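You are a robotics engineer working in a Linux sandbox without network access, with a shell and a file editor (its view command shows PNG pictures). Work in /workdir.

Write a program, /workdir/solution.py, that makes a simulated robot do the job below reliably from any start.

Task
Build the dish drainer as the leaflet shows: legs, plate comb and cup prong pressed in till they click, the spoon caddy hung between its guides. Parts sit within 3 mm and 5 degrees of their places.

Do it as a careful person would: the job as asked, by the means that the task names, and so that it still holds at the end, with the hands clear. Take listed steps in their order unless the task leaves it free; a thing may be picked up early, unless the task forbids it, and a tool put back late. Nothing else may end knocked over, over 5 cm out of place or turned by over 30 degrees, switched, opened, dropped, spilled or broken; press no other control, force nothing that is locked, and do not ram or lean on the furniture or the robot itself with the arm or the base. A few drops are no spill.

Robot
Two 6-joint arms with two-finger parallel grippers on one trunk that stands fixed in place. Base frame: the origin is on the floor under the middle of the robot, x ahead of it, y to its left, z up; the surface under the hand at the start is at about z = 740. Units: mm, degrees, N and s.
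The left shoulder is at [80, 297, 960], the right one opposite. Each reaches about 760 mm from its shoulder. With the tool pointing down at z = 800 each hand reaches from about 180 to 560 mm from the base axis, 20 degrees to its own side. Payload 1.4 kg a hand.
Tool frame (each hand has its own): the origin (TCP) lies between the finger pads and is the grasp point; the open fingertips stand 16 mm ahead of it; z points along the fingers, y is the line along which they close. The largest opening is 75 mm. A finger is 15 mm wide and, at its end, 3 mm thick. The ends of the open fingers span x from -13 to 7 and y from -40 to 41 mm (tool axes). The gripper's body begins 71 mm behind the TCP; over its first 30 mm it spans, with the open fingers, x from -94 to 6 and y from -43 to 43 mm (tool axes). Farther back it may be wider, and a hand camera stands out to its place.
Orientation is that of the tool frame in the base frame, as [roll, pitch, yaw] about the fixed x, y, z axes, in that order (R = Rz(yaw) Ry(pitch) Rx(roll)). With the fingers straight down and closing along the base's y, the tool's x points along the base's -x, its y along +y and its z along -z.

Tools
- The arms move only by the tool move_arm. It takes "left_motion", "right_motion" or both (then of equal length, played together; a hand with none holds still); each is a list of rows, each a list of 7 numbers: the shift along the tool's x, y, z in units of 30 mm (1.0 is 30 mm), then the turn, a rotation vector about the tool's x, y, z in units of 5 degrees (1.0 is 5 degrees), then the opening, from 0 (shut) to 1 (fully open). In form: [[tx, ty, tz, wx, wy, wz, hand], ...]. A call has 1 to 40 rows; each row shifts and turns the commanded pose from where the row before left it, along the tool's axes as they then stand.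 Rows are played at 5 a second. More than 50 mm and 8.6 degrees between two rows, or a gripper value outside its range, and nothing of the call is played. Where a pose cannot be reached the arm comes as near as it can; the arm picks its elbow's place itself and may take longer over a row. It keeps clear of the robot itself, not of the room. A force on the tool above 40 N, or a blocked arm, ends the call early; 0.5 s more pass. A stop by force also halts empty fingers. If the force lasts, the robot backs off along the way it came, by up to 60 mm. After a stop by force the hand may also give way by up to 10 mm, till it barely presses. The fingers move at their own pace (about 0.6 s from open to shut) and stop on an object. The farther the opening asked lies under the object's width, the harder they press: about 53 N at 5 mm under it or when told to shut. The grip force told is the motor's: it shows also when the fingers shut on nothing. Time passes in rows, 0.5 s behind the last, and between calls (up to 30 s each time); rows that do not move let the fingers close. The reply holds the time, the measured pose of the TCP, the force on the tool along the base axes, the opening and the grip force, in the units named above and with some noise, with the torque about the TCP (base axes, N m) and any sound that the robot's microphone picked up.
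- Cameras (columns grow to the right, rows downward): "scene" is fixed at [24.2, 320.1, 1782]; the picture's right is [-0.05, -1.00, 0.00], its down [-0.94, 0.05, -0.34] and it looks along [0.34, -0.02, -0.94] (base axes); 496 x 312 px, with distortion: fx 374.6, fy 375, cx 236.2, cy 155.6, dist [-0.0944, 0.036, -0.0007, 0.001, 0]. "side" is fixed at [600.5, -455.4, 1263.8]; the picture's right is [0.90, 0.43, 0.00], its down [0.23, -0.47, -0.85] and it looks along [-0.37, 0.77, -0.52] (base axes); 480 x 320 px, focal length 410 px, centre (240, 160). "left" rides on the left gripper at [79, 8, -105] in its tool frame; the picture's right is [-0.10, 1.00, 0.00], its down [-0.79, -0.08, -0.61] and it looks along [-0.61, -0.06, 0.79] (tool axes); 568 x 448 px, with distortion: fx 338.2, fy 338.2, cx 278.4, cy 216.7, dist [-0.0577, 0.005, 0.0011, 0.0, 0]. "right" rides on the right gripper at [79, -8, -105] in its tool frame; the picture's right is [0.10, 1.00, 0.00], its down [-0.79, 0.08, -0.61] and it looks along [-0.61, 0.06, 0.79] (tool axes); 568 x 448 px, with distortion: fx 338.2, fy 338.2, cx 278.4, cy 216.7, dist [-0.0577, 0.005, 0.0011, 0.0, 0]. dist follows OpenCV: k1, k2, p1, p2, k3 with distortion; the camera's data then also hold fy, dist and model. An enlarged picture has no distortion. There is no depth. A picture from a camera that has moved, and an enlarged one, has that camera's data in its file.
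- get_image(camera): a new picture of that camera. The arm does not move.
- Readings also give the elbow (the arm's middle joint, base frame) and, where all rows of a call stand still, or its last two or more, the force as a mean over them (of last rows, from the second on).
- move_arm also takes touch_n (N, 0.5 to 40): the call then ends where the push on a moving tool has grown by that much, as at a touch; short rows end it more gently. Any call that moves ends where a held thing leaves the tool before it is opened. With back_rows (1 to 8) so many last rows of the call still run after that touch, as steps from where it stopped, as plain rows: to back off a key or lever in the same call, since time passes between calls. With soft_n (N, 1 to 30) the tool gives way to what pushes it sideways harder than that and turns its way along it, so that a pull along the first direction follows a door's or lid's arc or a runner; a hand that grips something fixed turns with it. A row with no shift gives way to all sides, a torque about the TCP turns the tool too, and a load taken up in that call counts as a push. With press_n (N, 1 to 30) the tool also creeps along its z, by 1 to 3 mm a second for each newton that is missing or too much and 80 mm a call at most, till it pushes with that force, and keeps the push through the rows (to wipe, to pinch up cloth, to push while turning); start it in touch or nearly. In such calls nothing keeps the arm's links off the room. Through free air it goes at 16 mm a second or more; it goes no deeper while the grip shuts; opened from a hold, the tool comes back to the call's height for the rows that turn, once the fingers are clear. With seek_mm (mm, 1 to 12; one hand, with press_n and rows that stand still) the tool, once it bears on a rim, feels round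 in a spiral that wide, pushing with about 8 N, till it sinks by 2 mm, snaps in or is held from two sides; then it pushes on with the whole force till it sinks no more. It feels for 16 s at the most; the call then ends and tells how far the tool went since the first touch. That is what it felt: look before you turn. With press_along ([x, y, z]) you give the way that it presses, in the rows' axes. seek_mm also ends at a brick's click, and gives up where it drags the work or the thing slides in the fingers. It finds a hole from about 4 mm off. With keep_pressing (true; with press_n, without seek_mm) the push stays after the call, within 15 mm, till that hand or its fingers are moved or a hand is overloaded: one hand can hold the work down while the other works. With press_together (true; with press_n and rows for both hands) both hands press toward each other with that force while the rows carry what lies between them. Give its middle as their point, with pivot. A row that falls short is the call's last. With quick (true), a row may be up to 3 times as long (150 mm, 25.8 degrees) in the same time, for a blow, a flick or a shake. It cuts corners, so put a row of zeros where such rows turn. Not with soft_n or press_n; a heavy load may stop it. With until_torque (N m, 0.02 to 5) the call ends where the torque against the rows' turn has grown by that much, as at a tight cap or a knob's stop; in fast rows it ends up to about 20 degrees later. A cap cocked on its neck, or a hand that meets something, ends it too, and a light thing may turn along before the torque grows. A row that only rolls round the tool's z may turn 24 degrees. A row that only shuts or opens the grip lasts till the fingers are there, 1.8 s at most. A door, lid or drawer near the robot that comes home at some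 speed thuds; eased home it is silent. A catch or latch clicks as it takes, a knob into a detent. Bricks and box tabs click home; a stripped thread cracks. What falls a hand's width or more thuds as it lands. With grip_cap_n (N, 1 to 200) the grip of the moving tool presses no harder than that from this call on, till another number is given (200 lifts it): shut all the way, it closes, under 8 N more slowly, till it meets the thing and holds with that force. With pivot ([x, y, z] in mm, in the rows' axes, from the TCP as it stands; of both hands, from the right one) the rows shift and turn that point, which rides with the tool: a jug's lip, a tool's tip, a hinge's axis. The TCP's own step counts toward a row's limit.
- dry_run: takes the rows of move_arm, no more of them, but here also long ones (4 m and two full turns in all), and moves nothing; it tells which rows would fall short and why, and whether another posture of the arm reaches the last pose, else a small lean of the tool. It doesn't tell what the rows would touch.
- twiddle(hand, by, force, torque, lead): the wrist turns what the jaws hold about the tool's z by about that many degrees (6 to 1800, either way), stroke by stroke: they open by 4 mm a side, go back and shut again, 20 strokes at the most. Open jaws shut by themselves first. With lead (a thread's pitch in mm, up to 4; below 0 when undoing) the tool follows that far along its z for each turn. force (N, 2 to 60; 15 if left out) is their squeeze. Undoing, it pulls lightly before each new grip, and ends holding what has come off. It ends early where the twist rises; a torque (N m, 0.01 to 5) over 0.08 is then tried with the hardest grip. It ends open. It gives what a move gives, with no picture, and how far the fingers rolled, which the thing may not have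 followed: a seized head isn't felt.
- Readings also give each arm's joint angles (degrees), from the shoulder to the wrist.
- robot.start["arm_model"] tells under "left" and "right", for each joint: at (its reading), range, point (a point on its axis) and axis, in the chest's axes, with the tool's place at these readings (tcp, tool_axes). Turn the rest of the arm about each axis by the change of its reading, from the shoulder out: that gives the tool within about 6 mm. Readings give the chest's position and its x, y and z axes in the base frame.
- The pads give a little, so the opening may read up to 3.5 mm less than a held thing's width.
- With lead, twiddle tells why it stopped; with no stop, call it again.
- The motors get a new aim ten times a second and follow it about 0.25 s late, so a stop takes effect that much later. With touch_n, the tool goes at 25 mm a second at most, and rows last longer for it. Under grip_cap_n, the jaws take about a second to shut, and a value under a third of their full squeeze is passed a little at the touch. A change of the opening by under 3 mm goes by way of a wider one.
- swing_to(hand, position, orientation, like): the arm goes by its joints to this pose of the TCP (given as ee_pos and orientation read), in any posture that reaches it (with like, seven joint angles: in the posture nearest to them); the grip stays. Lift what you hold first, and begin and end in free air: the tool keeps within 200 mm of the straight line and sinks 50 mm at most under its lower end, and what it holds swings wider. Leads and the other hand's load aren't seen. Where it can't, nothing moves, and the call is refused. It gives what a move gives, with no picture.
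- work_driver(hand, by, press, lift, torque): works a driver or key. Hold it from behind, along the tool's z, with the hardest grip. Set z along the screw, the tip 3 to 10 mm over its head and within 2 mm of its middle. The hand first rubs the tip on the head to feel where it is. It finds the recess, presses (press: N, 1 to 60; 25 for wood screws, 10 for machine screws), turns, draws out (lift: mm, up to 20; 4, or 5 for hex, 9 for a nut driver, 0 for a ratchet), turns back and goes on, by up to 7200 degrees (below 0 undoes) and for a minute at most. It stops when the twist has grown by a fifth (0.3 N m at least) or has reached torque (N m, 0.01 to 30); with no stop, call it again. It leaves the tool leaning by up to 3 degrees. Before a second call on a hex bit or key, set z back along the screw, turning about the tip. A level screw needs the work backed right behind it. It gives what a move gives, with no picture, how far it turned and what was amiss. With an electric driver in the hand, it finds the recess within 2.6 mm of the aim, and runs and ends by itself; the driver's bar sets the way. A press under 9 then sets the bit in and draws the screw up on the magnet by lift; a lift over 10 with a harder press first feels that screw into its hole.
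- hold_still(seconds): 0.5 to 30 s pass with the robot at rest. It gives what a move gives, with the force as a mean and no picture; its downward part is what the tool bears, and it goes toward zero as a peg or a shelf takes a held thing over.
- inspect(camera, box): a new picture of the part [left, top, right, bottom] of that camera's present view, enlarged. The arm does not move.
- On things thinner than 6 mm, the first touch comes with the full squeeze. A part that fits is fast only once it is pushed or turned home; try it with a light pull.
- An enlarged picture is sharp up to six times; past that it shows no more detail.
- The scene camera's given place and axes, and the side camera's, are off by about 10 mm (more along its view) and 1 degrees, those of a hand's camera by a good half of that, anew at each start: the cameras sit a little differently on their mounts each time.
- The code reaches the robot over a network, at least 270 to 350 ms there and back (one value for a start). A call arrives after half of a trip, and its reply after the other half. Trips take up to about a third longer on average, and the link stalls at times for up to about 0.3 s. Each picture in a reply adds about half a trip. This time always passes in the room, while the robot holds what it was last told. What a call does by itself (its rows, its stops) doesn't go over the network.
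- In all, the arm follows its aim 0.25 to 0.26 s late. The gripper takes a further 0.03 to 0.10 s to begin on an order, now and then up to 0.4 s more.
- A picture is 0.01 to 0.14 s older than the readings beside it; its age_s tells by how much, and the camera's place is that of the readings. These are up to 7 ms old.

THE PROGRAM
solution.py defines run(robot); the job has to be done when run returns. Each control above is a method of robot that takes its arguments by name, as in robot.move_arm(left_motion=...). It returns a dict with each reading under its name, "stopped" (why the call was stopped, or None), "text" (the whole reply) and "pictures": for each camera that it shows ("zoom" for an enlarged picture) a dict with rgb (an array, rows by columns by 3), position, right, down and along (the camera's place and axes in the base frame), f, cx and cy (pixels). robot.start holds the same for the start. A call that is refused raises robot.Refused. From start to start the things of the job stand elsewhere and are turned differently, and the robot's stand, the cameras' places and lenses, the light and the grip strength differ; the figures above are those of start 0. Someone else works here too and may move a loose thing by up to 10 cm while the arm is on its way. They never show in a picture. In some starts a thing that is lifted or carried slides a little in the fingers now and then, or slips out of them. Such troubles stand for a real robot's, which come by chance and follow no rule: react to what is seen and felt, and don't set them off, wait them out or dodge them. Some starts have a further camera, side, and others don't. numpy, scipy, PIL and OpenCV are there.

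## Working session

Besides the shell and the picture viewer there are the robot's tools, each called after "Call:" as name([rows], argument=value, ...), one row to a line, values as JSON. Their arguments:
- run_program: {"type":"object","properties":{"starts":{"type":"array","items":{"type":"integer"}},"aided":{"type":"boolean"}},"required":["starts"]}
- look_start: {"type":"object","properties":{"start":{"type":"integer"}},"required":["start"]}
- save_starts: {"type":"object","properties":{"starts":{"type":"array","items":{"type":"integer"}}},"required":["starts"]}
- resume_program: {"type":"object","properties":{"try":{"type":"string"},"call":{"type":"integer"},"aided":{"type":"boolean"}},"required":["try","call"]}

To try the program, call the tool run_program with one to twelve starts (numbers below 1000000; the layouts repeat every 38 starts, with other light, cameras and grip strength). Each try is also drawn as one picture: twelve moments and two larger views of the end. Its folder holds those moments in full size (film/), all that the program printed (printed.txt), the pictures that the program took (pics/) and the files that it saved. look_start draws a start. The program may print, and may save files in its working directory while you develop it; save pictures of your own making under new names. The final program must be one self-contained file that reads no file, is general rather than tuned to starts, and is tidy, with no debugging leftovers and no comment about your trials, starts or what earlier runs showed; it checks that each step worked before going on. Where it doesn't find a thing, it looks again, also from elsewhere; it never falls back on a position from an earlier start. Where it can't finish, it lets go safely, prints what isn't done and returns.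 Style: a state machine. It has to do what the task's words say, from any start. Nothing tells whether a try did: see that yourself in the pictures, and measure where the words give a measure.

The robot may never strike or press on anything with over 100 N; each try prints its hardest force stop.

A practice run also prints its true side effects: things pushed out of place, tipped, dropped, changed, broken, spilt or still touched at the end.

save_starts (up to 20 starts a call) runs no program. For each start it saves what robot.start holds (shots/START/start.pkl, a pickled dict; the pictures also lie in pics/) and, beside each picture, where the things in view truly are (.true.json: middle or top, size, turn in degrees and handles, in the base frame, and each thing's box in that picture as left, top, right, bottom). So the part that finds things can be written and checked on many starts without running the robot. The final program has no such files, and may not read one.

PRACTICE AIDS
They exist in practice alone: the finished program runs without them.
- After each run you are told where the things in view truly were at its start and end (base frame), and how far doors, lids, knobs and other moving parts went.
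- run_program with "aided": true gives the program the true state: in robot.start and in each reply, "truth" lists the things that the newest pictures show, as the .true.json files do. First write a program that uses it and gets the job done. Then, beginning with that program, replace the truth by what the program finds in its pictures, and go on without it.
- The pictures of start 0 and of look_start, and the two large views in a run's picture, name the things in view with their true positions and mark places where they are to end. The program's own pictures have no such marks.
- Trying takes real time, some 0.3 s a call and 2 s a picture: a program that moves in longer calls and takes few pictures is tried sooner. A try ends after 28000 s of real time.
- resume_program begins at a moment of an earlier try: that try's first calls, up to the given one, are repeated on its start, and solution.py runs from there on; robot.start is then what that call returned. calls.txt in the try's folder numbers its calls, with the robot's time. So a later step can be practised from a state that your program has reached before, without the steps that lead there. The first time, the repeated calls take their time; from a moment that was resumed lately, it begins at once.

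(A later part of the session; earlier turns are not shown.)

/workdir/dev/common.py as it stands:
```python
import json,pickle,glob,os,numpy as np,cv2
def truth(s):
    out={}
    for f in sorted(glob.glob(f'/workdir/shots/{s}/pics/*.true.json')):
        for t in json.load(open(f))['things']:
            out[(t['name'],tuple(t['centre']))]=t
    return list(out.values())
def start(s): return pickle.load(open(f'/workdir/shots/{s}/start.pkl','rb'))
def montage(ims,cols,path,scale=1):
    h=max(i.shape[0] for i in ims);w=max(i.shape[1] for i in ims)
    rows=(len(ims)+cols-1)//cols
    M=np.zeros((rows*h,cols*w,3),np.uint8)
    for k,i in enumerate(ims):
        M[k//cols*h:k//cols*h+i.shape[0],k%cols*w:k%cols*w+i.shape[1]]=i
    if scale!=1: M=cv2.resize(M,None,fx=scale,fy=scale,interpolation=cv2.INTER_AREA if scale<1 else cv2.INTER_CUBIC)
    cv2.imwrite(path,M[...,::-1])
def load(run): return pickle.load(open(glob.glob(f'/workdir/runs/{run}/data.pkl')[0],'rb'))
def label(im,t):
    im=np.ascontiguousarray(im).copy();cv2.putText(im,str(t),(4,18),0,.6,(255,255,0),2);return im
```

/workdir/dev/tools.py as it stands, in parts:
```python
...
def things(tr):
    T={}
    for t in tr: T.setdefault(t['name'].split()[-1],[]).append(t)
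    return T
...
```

View /workdir/start0/pics/000_side.png

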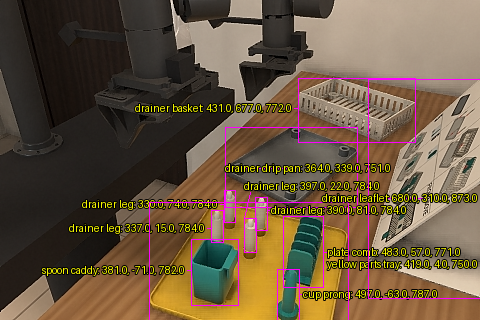

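```bash
cd /workdir && ls runs runs/007_start0 runs/007_start0/pics | head -80; ls pics | head; cat shots/0/pics/000_scene.true.json | head -c 3000; cat dev/baf.py
```

```text
runs:
002_start1
004_start0
005_start0
006_start11
006_start16
007_start0
007_start33
007_start36
008_start11
009_start11

runs/007_start0:
calls.txt
data.pkl
film
film.png
grip.pkl
pics
printed.txt
solution.py

runs/007_start0/pics:
000_left.json
000_left.png
000_right.json
000_right.png
000_scene.json
000_scene.png
000_side.json
000_side.png
007_scene.json
007_scene.png
008_zoom.json
008_zoom.png
009_zoom.json
009_zoom.png
010_zoom.json
010_zoom.png
011_zoom.json
011_zoom.png
012_zoom.json
012_zoom.png
013_zoom.json
013_zoom.png
014_zoom.json
014_zoom.png
015_zoom.json
015_zoom.png
016_zoom.json
016_zoom.png
017_zoom.json
017_zoom.png
019_zoom.json
019_zoom.png
020_zoom.json
020_zoom.png
021_zoom.json
021_zoom.png
022_zoom.json
022_zoom.png
023_zoom.json
023_zoom.png
024_side.json
024_side.png
025_zoom.json
025_zoom.png
026_zoom.json
026_zoom.png
027_zoom.json
027_zoom.png
028_zoom.json
028_zoom.png
030_zoom.json
030_zoom.png
031_zoom.json
031_zoom.png
032_zoom.json
032_zoom.png
033_zoom.json
{"time_s": 0.0, "things": [{"name": "drainer drip pan", "centre": [364.0, 339.0, 751.0], "size": [285.0, 195.0, 22.0], "yaw": -105.0, "tilt": 0, "foot_top_z": [740.0, 762.0], "box": [171, 127, 247, 198]}, {"name": "drainer basket", "centre": [431.0, 677.0, 772.0], "size": [270.0, 180.0, 64.0], "yaw": 161.0, "tilt": 0, "foot_top_z": [740.0, 804.0], "box": [61, 98, 155, 202]}, {"name": "spoon caddy", "centre": [381.0, -71.0, 782.0], "size": [56.0, 58.0, 75.0], "yaw": -84.0, "tilt": 0, "foot_top_z": [744.0, 819.0], "box": [351, 131, 378, 161]}, {"name": "drainer leg", "centre": [330.0, 74.0, 784.0], "size": [19.0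, 19.0, 77.0], "yaw": 96.0, "tilt": 0, "foot_top_z": [746.0, 823.0], "box": [314, 160, 325, 171]}, {"name": "drainer leg", "centre": [337.0, 15.0, 784.0], "size": [19.0, 19.0, 77.0], "yaw": 96.0, "tilt": 0, "foot_top_z": [746.0, 823.0], "box": [334, 156, 344, 168]}, {"name": "drainer leg", "centre": [390.0, 81.0, 784.0], "size": [19.0, 19.0, 77.0], "yaw": 96.0, "tilt": 0, "foot_top_z": [746.0, 823.0], "box": [309, 140, 319, 152]}, {"name": "drainer leg", "centre": [397.0, 22.0, 784.0], "size": [19.0, 19.0, 77.0], "yaw": 96.0, "tilt": 0, "foot_top_z": [746.0, 823.0], "box": [329, 136, 339, 149]}, {"name": "plate comb", "centre": [483.0, 57.0, 771.0], "size": [120.0, 44.0, 55.0], "yaw": -84.0, "tilt": 0, "foot_top_z": [744.0, 799.0], "box": [294, 107, 336, 132]}, {"name": "cup prong", "centre": [497.0, -63.0, 787.0], "size": [32.0, 30.0, 87.0], "yaw": 96.0, "tilt": 0, "foot_top_z": [744.0, 831.0], "box": [347, 101, 362, 121]}, {"name": "yellow parts tray", "centre": [419.0, 4.0, 750.0], "size": [270.0, 270.0, 20.0], "yaw": -84.0, "tilt": 0, "foot_top_z": [740.0, 760.0], "box": [288, 94, 390, 191]}, {"name": "drainer leaflet", "centre": [680.0, 310.0, 873.0], "size": [420.0, 193.0, 265.0], "yaw": -90.0, "tilt": 0, "foot_top_z": [740.0, 1005.0], "box": [145, -3, 305, 103]}]}from tools import *
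from scipy.spatial import cKDTree
P=dict(z0=16,f0=5,b0=-3,o0=2.6,z1=13.5,f1=6.5,b1=-6,o1=3.3,z2=-8,f2=6.5,b2=-22,o2=7.5,i2=0,z3=-20,f3=6.5,b3=-33,o3=13,i3=.6,z4=-38,f4=6.5,b4=-53,o4=21,i4=2,i0=0)
def finger(p,k):
    sec=lambda j:[(x,k*y,p[f'z{j}']) for x in (p[f'f{j}'],p[f'b{j}']) for y in (p.get(f'i{j}',p['i0']),p[f'o{j}'])]
    s=Shape([Solid(sec(j)+sec(j+1)) for j in range(4)],1.5)
    keep=(abs(s.along[:,2])>.1)|(s.points[:,2]>p['z0']-.1)
    for a in ('points','along','n1','n2','sharp','length','hollow'): setattr(s,a,getattr(s,a)[keep])
    s.sharp[:]=False;return s
XK={('006_start11','left'):[1.45,-0.73,-3.8,-0.13,-0.06,0],('006_start16','left'):[6.17,3.67,-13.44,0,0.07,0.25],('006_start11','right'):[-2.62,4.54,10.13,-0.17,-0.37,-0.22],('006_start16','right'):[-6.21,0.57,12.74,-0.31,-0.12,0.04]}
G={}
for run in ('006_start11','006_start16','007_start0','007_start33','007_start36'):
    S=pickle.load(open(f"../runs/{run}/{'data' if '006' in run else 'grip'}.pkl",'rb'))['shots']
    for h in SIDE:
        L=[s for s in S if s['cam']==h and s['tag'] in('tray','fing','fingz')][:10]
        X0=from_vec(np.mean([to_vec(inv(reading_pose(s['r'],h))@View(s['pic']).told) for s in L],0))
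        g=dict(X0=X0,V=[(View(s['pic']),s['r'][h+'_grip_width']) for s in L])
        g['prior']=X0@from_vec(XK.get((run,h),np.zeros(6)));g['X']=g['prior'].copy();g['L']=30/np.array([1,1,1,.05,.05,.05] if (run,h) in XK else [30,30,30,1,1,1])**2
        if (run,h) not in XK:
            from scipy.optimize import least_squares
            v,w=g['V'][2];obs=[v.project(coarse(v,finger(P,k),inv(X0)@shift(y=k*w/2),40)[:3,3]) for k in (-1,1)]
            x=least_squares(lambda x:np.ravel([v.project((inv(X0@shift(*x))@shift(y=k*w/2))[:3,3])-o for k,o in zip((-1,1),obs)]),np.zeros(3)).x;g['X']=X0@shift(*x)
        G[run,h]=g
pk=[k for k in P if k not in('z1','z3','z4')];n=len(pk)
for reach,blur in ((10,5),(10,4),(8,3),(8,3),(6,2),(6,2),(5,1.5),(4,1),(4,1)):
    F={k:finger(P,k) for k in(-1,1)};dP={}
    for k in F:
        L=[]
        for a in pk:
            s2=finger({**P,a:P[a]+.002},k);d,j=cKDTree(s2.points).query(F[k].points);e=(s2.points[j]-F[k].points)/.002;e[d>.02]=0;L.append(e)
        dP[k]=np.array(L)
    N=n+6*len(G);H=np.zeros((N,N));b=np.zeros(N);H[:n,:n]=np.eye(n)*3;sc=[]
    for i,g in enumerate(G.values()):
        c=np.r_[:n,n+6*i:n+6*i+6];H[c[n:],c[n:]]+=g['L'];b[c[n:]]+=g['L']*to_vec(inv(g['X'])@g['prior']);s=[]
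        for v,w in g['V']:
            for k in F:
                T=inv(g['X'])@shift(y=k*w/2);m=Match(v,F[k],T,reach,[(F[-k],inv(g['X'])@shift(y=-k*w/2),1)])
                p=apply(T,m.points);u=m.normals*v.f/p[:,2:];u=np.c_[u,-(u*p[:,:2]).sum(1)/p[:,2]]@T[:3,:3]
                J=np.c_[np.einsum('kni,ni->nk',dP[k][:,m.index],u),-np.c_[u,np.radians(np.cross(m.points,u))]@adj(inv(T))]
                r,l=m.residuals(T,blur);W=J.T*l*m.weight/blur**2;H[np.ix_(c,c)]+=W@J;b[c]+=W@r;s.append(m.score(T))
        sc.append(np.mean(s))
    x=np.linalg.solve(H,b)
    for i,a in enumerate(pk):P[a]=round(float(P[a]+x[i]),2)
    for i,g in enumerate(G.values()):g['X']=g['X']@from_vec(x[n+6*i:][:6])
    print(np.array(sc))
print(P)
for k,g in G.items():print(k,to_vec(inv(g['X0'])@g['X']),to_vec(inv(g['prior'])@g['X'])[:3],to_vec(g['X0'])[:3],[w for v,w in g['V']][:8:2])
```

```bash
cd /workdir/dev && OPENBLAS_NUM_THREADS=1 python -c "
from tools import *
for s in range(38):
    T=things(truth(s))
    def f(n):
        if n not in T: return '      ---       '
        t=T[n][0];return '%4d %4d %4d |'%(t['centre'][0],t['centre'][1],t['yaw'])
    L=np.mean([t['centre'] for t in T['leg']],0)
    print('%2d'%s,'pan',f('pan'),'bas',f('basket'),'tray',f('tray'),'legs %4d %4d'%tuple(L[:2]),'comb',f('comb'),'pr',f('prong'),'cad',f('caddy'),'leaf',f('leaflet'))
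"; cat ../runs/009_start11/printed.txt | tail -50; cat ../runs/009_start11/calls.txt | tail -12
```

```text
 0 pan  364  339 -105 | bas  431  677  161 | tray  419    4  -84 | legs  363   48 comb  483   57  -84 | pr  497  -63   96 | cad  381  -71  -84 | leaf  680  310  -90 |
 1 pan  405  130    7 | bas  396  508  103 | tray  476 -168  -88 | legs  424 -120 comb  537 -110   63 | pr  548 -241   92 | cad  445 -232 -153 | leaf       ---       
 2 pan  465  219   19 | bas  549  592 -159 | tray  511 -169  -96 | legs  467 -114 comb  586 -132  -96 | pr  568 -235 -151 | cad  458 -234  -96 | leaf       ---       
 3 pan  530  148  -96 | bas  591  546  -27 | tray  566 -157  -89 | legs  515 -107 comb  635 -111  -89 | pr  637 -231   91 | cad  521 -227  -89 | leaf       ---       
 4 pan  459  126  -19 | bas  529  464  161 | tray  497 -218  -80 | legs  438 -177 comb  558 -162  -80 | pr  578 -280  100 | cad  467 -315 -122 | leaf       ---       
 5 pan  482  348   95 | bas  500  654  169 | tray  522  -24  -93 | legs  474   28 comb  594   18  -93 | pr  570  -76  -39 | cad  473  -92  -93 | leaf       ---       
 6 pan  442  344  -91 | bas  451  712  -54 | tray  447  -40  -82 | legs  390    2 comb  510   14  -82 | pr  511 -108   76 | cad  411 -116  -82 | leaf  730  343  -92 |
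 7 pan  439  301  -18 | bas  429  605  158 | tray  461    2  -89 | legs  410   51 comb  530   49  -89 | pr  533  -71   91 | cad  417  -69  -89 | leaf  728  302  -89 |
 8 pan  489  192  -88 | bas  493  551 -112 | tray  522 -175  -87 | legs  469 -128 comb  589 -126  -87 | pr  578 -243   18 | cad  480 -248  -87 | leaf       ---       
 9 pan  544  108 -172 | bas  551  493  -76 | tray  547 -217  -93 | legs  499 -164 comb  619 -175  -93 | pr  623 -287 -110 | cad  498 -284  -93 | leaf       ---       
10 pan  529  318 -173 | bas  516  689   -2 | tray  541    2  -82 | legs  485   44 comb  616   64  -55 | pr  621  -63   98 | cad  506  -74  -82 | leaf       ---       
11 pan  462  125   11 | bas  431  432 -147 | tray  449 -165  -94 | legs  402 -111 comb  522 -125  -94 | pr  513 -245   86 | cad  398 -232  -94 | leaf       ---       
12 pan  515  173 -159 | bas  647  488  176 | tray  546 -156  -89 | legs  495 -106 comb  601 -125 -122 | pr  618 -229   91 | cad  502 -226  -89 | leaf       ---       
13 pan  460  111  -95 | bas  461  508  -17 | tray  512 -194  -88 | legs  460 -146 comb  580 -147  -88 | pr  584 -267   92 | cad  468 -265  -88 | leaf       ---       
14 pan  437  177 -172 | bas  449  550  -82 | tray  462 -139  -96 | legs  417  -84 comb  537 -102  -96 | pr  545 -201   72 | cad  409 -204  -96 | leaf  730  160  -90 |
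15 pan  456  202   73 | bas  428  557   79 | tray  491 -130  -83 | legs  435  -86 comb  555  -77  -83 | pr  584 -176   22 | cad  454 -205  -83 | leaf       ---       
16 pan  409  160 -165 | bas  440  578  -51 | tray  440 -143  -89 | legs  388  -94 comb  509  -97  -89 | pr  511 -217   91 | cad  407 -216 -125 | leaf       ---       
17 pan  367  231 -174 | bas  391  596  128 | tray  385  -66  -93 | legs  337  -13 comb  457  -25  -93 | pr  466 -160  166 | cad  335 -133  -93 | leaf  666  325  -89 |
18 pan  533  177  171 | bas  557  577  104 | tray  563 -187  -86 | legs  510 -141 comb  630 -138  -86 | pr  623 -248 -141 | cad  522 -274   15 | leaf       ---       
19 pan  486  262 -172 | bas  492  586 -119 | tray  501  -50  -91 | legs  452    0 comb  572   -7  -91 | pr  561 -112   65 | cad  439  -99 -112 | leaf       ---       
20 pan  412  269  -93 | bas  360  621   62 | tray  388  -48  -90 | legs  337    2 comb  457   -3  -90 | pr  458 -123   90 | cad  342 -118  -90 | leaf  682  234 -102 |
21 pan  406  260  103 | bas  450  654 -159 | tray  459 -103  -98 | legs  416  -46 comb  535  -69  -98 | pr  502 -194    2 | cad  403 -166  -98 | leaf       ---       
22 pan  371  229  168 | bas  367  570  157 | tray  401 -174  -85 | legs  346 -128 comb  466 -123  -85 | pr  483 -224 -121 | cad  375 -227  -36 | leaf  681  172  -88 |
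23 pan  436  112  -21 | bas  403  429  157 | tray  451 -186  -92 | legs  403 -134 comb  523 -144  -92 | pr  518 -264   88 | cad  411 -239   90 | leaf       ---       
24 pan  510   93   -1 | bas  512  410  114 | tray  563 -233  -89 | legs  512 -184 comb  632 -186  -89 | pr  635 -306   91 | cad  519 -292  101 | leaf       ---       
25 pan  521  324   74 | bas  501  631   -7 | tray  529 -100  -89 | legs  478  -51 comb  598  -54  -89 | pr  600 -174   91 | cad  468 -175  -24 | leaf       ---       
26 pan  408  247   74 | bas  450  616  -42 | tray  449 -151  -89 | legs  398 -101 comb  521  -85  -72 | pr  509 -209  163 | cad  405 -222  -89 | leaf  699  219  -89 |
27 pan  537  301  168 | bas  548  656 -114 | tray  540 -121  -71 | legs  476  -90 comb  603  -68  -72 | pr  630 -170  109 | cad  519 -202  -71 | leaf       ---       
28 pan  412  170   78 | bas  632  499  -77 | tray  497 -183  -83 | legs  441 -139 comb  561 -130  -83 | pr  576 -249   97 | cad  460 -258  -83 | leaf       ---       
29 pan  459  144  167 | bas  491  529   40 | tray  518 -155  -90 | legs  468 -105 comb  591  -95   71 | pr  576 -235   35 | cad  473 -225  -90 | leaf       ---       
30 pan  426  273  -16 | bas  553  616   75 | tray  441 -147  -90 | legs  390  -97 comb  509  -89   79 | pr  511 -222   90 | cad  388 -211 -170 | leaf       ---       
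31 pan  530  116   -9 | bas  564  521   52 | tray  539 -173  -96 | legs  495 -117 comb  614 -136  -96 | pr  600 -255   84 | cad  500 -236 -163 | leaf       ---       
32 pan  413  199   -4 | bas  461  563 -170 | tray  438 -139  -93 | legs  391  -86 comb  511  -98  -93 | pr  504 -217   87 | cad  389 -206  -93 | leaf  712  131  -89 |
33 pan  452  183  168 | bas  449  598 -118 | tray  449 -134  -80 | legs  390  -93 comb  520  -73   93 | pr  531 -195  100 | cad  416 -211  -80 | leaf  730  239  -92 |
34 pan  450  172    0 | bas  463  447  -24 | tray  506 -165  -93 | legs  458 -112 comb  578 -123  -93 | pr  573 -243   87 | cad  437 -246   -2 | leaf       ---       
35 pan  523  184  147 | bas  571  595   58 | tray  553 -187  -89 | legs  501 -138 comb  622 -141  -89 | pr  624 -261   91 | cad  520 -271    5 | leaf       ---       
36 pan  464  159  -96 | bas  425  490 -113 | tray  452 -178  -80 | legs  393 -138 comb  512 -121  -80 | pr  523 -231  141 | cad  419 -255  -80 | leaf       ---       
37 pan  516  236  158 | bas  555  589  121 | tray  552 -150  -88 | legs  500 -102 comb  645 -108  -89 | pr  646 -227   11 | cad  510 -240 -173 | leaf       ---       
   e [0.22, 0.66, -0.62, -0.15, -0.37, 0.42] -> [0.08, -0.23, 0.09, -0.06, -0.33, 0.18] lag [0.26, 0.52, -0.53, -0.24, -0.58, 0.48]
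   e [0.08, -0.23, 0.09, -0.06, -0.33, 0.18] -> [0.03, 0.08, -0.38, 0.5, -0.19, -0.07] lag [0.21, -0.37, -0.16, 0.32, -0.44, 0.23]
   e [0.03, 0.08, -0.38, 0.5, -0.19, -0.07] -> [0.1, -0.02, -0.3, 0.21, 0.05, 0.3] lag [0.1, 0.73, -0.92, 0.39, -0.2, -0.0]
   e [0.35, -0.47, 0.15, 0.53, -0.27, 0.44] -> [0.07, -0.18, -0.16, -0.06, 0.09, -0.03] lag [0.25, -0.63, 0.06, 0.12, -0.16, 0.27]
   e [0.07, -0.18, -0.16, -0.06, 0.09, -0.03] -> [0.03, -0.07, 0.31, -0.14, -0.1, 0.03] lag [0.21, -0.52, -0.31, -0.32, 0.15, 0.03]
   e [0.03, -0.07, 0.31, -0.14, -0.1, 0.03] -> [0.19, 0.06, -0.02, 0.27, -0.11, 0.09] lag [0.19, -0.39, 0.2, 0.09, -0.36, 0.09]
   e [-0.02, 0.96, -1.13, 0.16, -0.06, -0.22] -> [-0.05, 0.01, -0.31, -0.01, 0.09, 0.05] lag [-0.05, 0.76, -0.93, 0.17, -0.16, -0.25]
   e [-0.05, 0.01, -0.31, -0.01, 0.09, 0.05] -> [-0.11, -0.08, 0.05, 0.04, 0.0, -0.01] lag [-0.11, 0.07, -0.57, 0.04, 0.25, -0.01]
   e [-0.11, -0.08, 0.05, 0.04, 0.0, -0.01] -> [0.06, -0.04, -0.02, 0.06, -0.01, 0.06] lag [-0.12, -0.49, -0.22, 0.06, -0.01, 0.06]
play mean [0.04, -0.32, -0.91, -0.02, 0.16, -0.01, -0.05, -0.06, -0.05] std [0.84, 0.52, 0.79, 0.1, 0.14, 0.18, 0.15, 0.09, 0.12]
dith2 mean [-0.4, 0.01, -1.14, 0.01, 0.12, 0.1, -0.06, -0.03, 0.03] std [0.76, 0.26, 0.58, 0.06, 0.1, 0.2, 0.13, 0.08, 0.08]
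dith3 mean [-0.89, -0.34, -1.32, -0.07, 0.15, 0.1, 0.04, 0.06, -0.1] std [0.45, 0.35, 0.35, 0.06, 0.14, 0.16, 0.12, 0.1, 0.12]
free cmd [400. 135. 780.] pos [402.2 135.4 784. ] dq [-0.23, 0.74, -0.17, 0.14, 0.03, 0.17] [0.5, -0.7, 0.6] [0.23, -0.23, 0.47] [0.0, 0.04, 0.06] []
770 cmd [400. 135. 770.] pos [402.8 135.1 775. ] dq [-0.22, 0.74, 0.08, -0.12, 0.03, 0.08] [-0.9, 0.3, 1.2] [-0.61, 0.46, 0.99] [0.0, 0.04, 0.0] []
765 cmd [400. 135. 765.] pos [403.5 135.1 770.4] dq [-0.25, 0.77, 0.16, -0.12, 0.03, 0.04] [0.0, 0.0, 0.7] [-0.22, -0.03, 1.3] [-0.03, -0.01, 0.01] []
760 cmd [400. 135. 760.] pos [403.5 134.6 765.3] dq [-0.19, 0.73, 0.2, -0.13, 0.02, 0.11] [0.6, -0.5, 0.8] [-0.07, 0.41, 0.7] [-0.02, 0.03, 0.01] []
755 cmd [400. 135. 755.] pos [403.9 134.6 759.8] dq [-0.22, 0.53, 0.43, -0.26, 0.03, 0.08] [-1.1, -0.1, 1.8] [0.13, 0.03, 0.88] [0.05, 0.01, 0.03] []
750 cmd [400. 135. 750.] pos [404.1 134.4 759.3] dq [-0.2, 1.15, 0.51, -0.85, 0.02, 0.1] [0.4, -0.2, 3.7] [0.44, 0.16, 3.81] [-0.01, 0.05, -0.01] []
745 cmd [400. 135. 745.] pos [404.  134.4 759. ] dq [-0.2, 1.78, 0.59, -1.56, 0.02, 0.1] [0.3, 0.0, 6.3] [-0.17, 0.13, 6.08] [-0.01, -0.01, 0.03] []
740 cmd [400. 135. 740.] pos [403.9 134.2 758.6] dq [-0.16, 2.39, 0.67, -2.26, 0.03, 0.04] [0.9, -0.1, 8.2] [0.48, -0.05, 8.34] [0.02, 0.0, -0.01] []
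735 cmd [400. 135. 735.] pos [403.9 133.9 757.9] dq [-0.12, 2.95, 0.77, -2.92, 0.02, 0.08] [-1.8, 1.0, 9.5] [-1.01, 0.62, 10.34] [-0.01, -0.03, 0.01] []
730 cmd [400. 135. 730.] pos [403.9 133.9 757.5] dq [-0.12, 3.59, 0.82, -3.6, 0.02, 0.08] [-1.1, 0.4, 12.6] [-1.73, 0.85, 12.16] [-0.02, -0.04, 0.04] []
hold cmd [400. 135. 730.] pos [404.  133.9 757.5] dq [-0.13, 3.57, 0.85, -3.61, 0.03, 0.07] [-1.9, 1.2, 11.8] [-1.69, 1.2, 12.17] [-0.01, -0.06, 0.04] []
up cmd [400. 135. 790.] pos [395.9 137.6 784.1] dq [-0.1, -0.62, -0.62, 0.23, -0.01, 0.1] [-0.6, -0.4, -0.8] [0.13, -0.1, -1.03] [0.0, 0.01, 0.01] []
STOP stopped in row 17 (left hand): the force on the tool changed by as much as was asked; the commanded pose now lies on the row's line, as far along as the tool got
touch cmd [402.6 135.  760.1] pos [402.6 135.  760.1] dq [0.0, 0.0, 0.0, 0.0, 0.0, 0.0] [-0.3, 0.2, 1.9] None [0.02, 0.01, -0.02] ['stopped in row 17 (left hand)']
up cmd [400. 135. 790.] pos [397.8 136.6 784. ] dq [-0.1, -0.68, -0.45, 0.53, 0.06, -0.0] [-1.0, -0.8, 0.6] [-0.23, 0.43, -0.36] [-0.04, 0.0, -0.02] []
press cmd [400. 135. 770.] pos [404.8 133.2 757.2] dq [-0.07, -1.81, 0.14, 2.48, 0.03, -0.07] [-1.8, 1.6, 15.8] [-1.69, 1.25, 10.11] [0.0, -0.05, 0.05] []
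after cmd [400. 135. 770.] pos [404.8 133.2 757.2] dq [-0.07, -1.81, 0.14, 2.48, 0.03, -0.07] [-3.4, 1.7, 14.5] [-2.14, 1.56, 14.35] [-0.03, -0.07, 0.02] []
up cmd [400. 135. 820.] pos [397.4 136.3 768.7] dq [-0.0, -5.67, -3.13, 7.9, -0.02, -0.0] [0.9, 0.4, -0.2] [1.08, -0.45, -1.15] [0.05, -0.05, -0.02] []
free cmd [530. 135. 780.] pos [532.2 134.7 787.3] dq [-0.07, 0.81, 0.22, -0.43, 0.04, 0.11] [0.2, 0.1, 0.4] [-0.11, -0.17, 0.82] [0.02, 0.03, -0.02] []
770 cmd [530. 135. 770.] pos [532.3 134.4 775.8] dq [-0.03, 0.57, 0.32, -0.38, -0.03, 0.23] [0.5, -0.3, 0.8] [0.33, -0.19, 0.87] [0.03, 0.0, 0.0] []
765 cmd [530. 135. 765.] pos [532.3 135.  770.8] dq [-0.1, 0.56, 0.37, -0.53, 0.01, 0.17] [-1.0, -1.7, 0.4] [-0.5, -0.14, 1.22] [-0.01, 0.01, 0.0] []
760 cmd [530. 135. 760.] pos [532.8 134.4 766.7] dq [-0.05, 0.73, 0.18, -0.21, -0.02, 0.22] [-0.7, -0.1, 1.8] [-0.07, 0.08, 1.2] [0.0, 0.03, 0.04] []
755 cmd [530. 135. 755.] pos [532.8 134.4 766.3] dq [-0.06, 1.34, 0.29, -0.93, 0.04, 0.12] [-1.0, 0.7, 4.1] [-1.19, 0.42, 3.86] [0.0, 0.08, -0.02] []
750 cmd [530. 135. 750.] pos [535.2 133.6 766. ] dq [-0.06, 1.84, 0.39, -0.93, -0.01, 0.21] [-1.0, 0.0, 4.8] [-1.26, 0.28, 4.35] [0.04, 0.07, 0.05] []
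745 cmd [530. 135. 745.] pos [537.6 132.6 766. ] dq [-0.05, 2.36, 0.52, -0.98, 0.04, 0.14] [-2.3, 0.7, 6.6] [-2.06, 0.71, 5.79] [0.04, 0.05, -0.01] []
740 cmd [530. 135. 740.] pos [541.1 130.9 765.8] dq [-0.0, 2.84, 0.49, -0.43, 0.02, 0.19] [-2.3, 0.9, 6.9] [-3.03, 1.03, 6.9] [0.04, 0.08, 0.02] []
735 cmd [530. 135. 735.] pos [545.6 130.  765.4] dq [-0.08, 3.21, 0.54, 0.24, 0.08, 0.12] [-4.0, 1.8, 8.5] [-3.59, 1.07, 8.95] [0.02, 0.08, 0.0] []
730 cmd [530. 135. 730.] pos [548.6 128.9 765.2] dq [-0.08, 3.62, 0.82, 0.16, 0.08, 0.13] [-4.6, 1.0, 10.1] [-4.58, 1.32, 10.26] [0.04, 0.08, 0.06] []
hold cmd [530. 135. 730.] pos [548.8 128.8 765.2] dq [-0.08, 3.58, 0.9, 0.12, 0.08, 0.13] [-4.5, 1.6, 10.5] [-4.5, 1.27, 10.32] [0.06, 0.05, 0.0] []
up cmd [530. 135. 790.] pos [524.4 137.6 779.1] dq [-0.08, -1.03, -0.46, -0.01, -0.02, 0.18] [0.3, -0.6, -2.1] [0.26, -0.03, -1.38] [0.02, 0.0, 0.03] []
STOP stopped in row 15 (left hand): the force on the tool changed by as much as was asked; the commanded pose now lies on the row's line, as far along as the tool got
touch cmd [534.  134.  767.4] pos [534.  134.  767.4] dq [0.0, 0.0, 0.0, 0.0, 0.0, 0.0] [-0.3, -0.3, 0.4] None [0.01, -0.01, 0.03] ['stopped in row 15 (left hand)']
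up cmd [530. 135. 790.] pos [523.8 136.5 777.7] dq [0.06, -1.28, -0.3, -0.12, 0.01, 0.13] [0.1, 1.3, -0.6] [0.15, 0.04, -1.07] [-0.04, -0.01, 0.0] []
press cmd [530. 135. 770.] pos [569.8 120.  765. ] dq [0.11, -6.2, 8.8, 1.8, -0.07, 0.21] [-5.4, 2.4, 11.9] [-5.4, 1.98, 8.25] [0.01, 0.1, 0.01] []
after cmd [530. 135. 770.] pos [569.8 119.9 765. ] dq [0.13, -6.21, 8.81, 1.8, -0.08, 0.22] [-4.5, 2.3, 11.7] [-4.77, 1.83, 10.84] [0.03, 0.09, -0.01] []
up cmd [530. 135. 820.] pos [552.3 126.3 768.1] dq [0.08, -10.53, 6.1, 4.23, 0.01, 0.15] [1.7, -0.5, -1.0] [1.06, -0.73, -0.97] [-0.02, -0.03, -0.01] []
84 156.2 s move_arm
85 157.8 s move_arm
86 159.6 s move_arm
87 161.3 s move_arm
88 165.2 s hold_still
89 167.1 s move_arm
90 171.1 s move_arm
91 172.8 s move_arm
92 174.6 s move_arm
93 178.7 s move_arm
94 180.4 s move_arm
95 182.3 s move_arm
```

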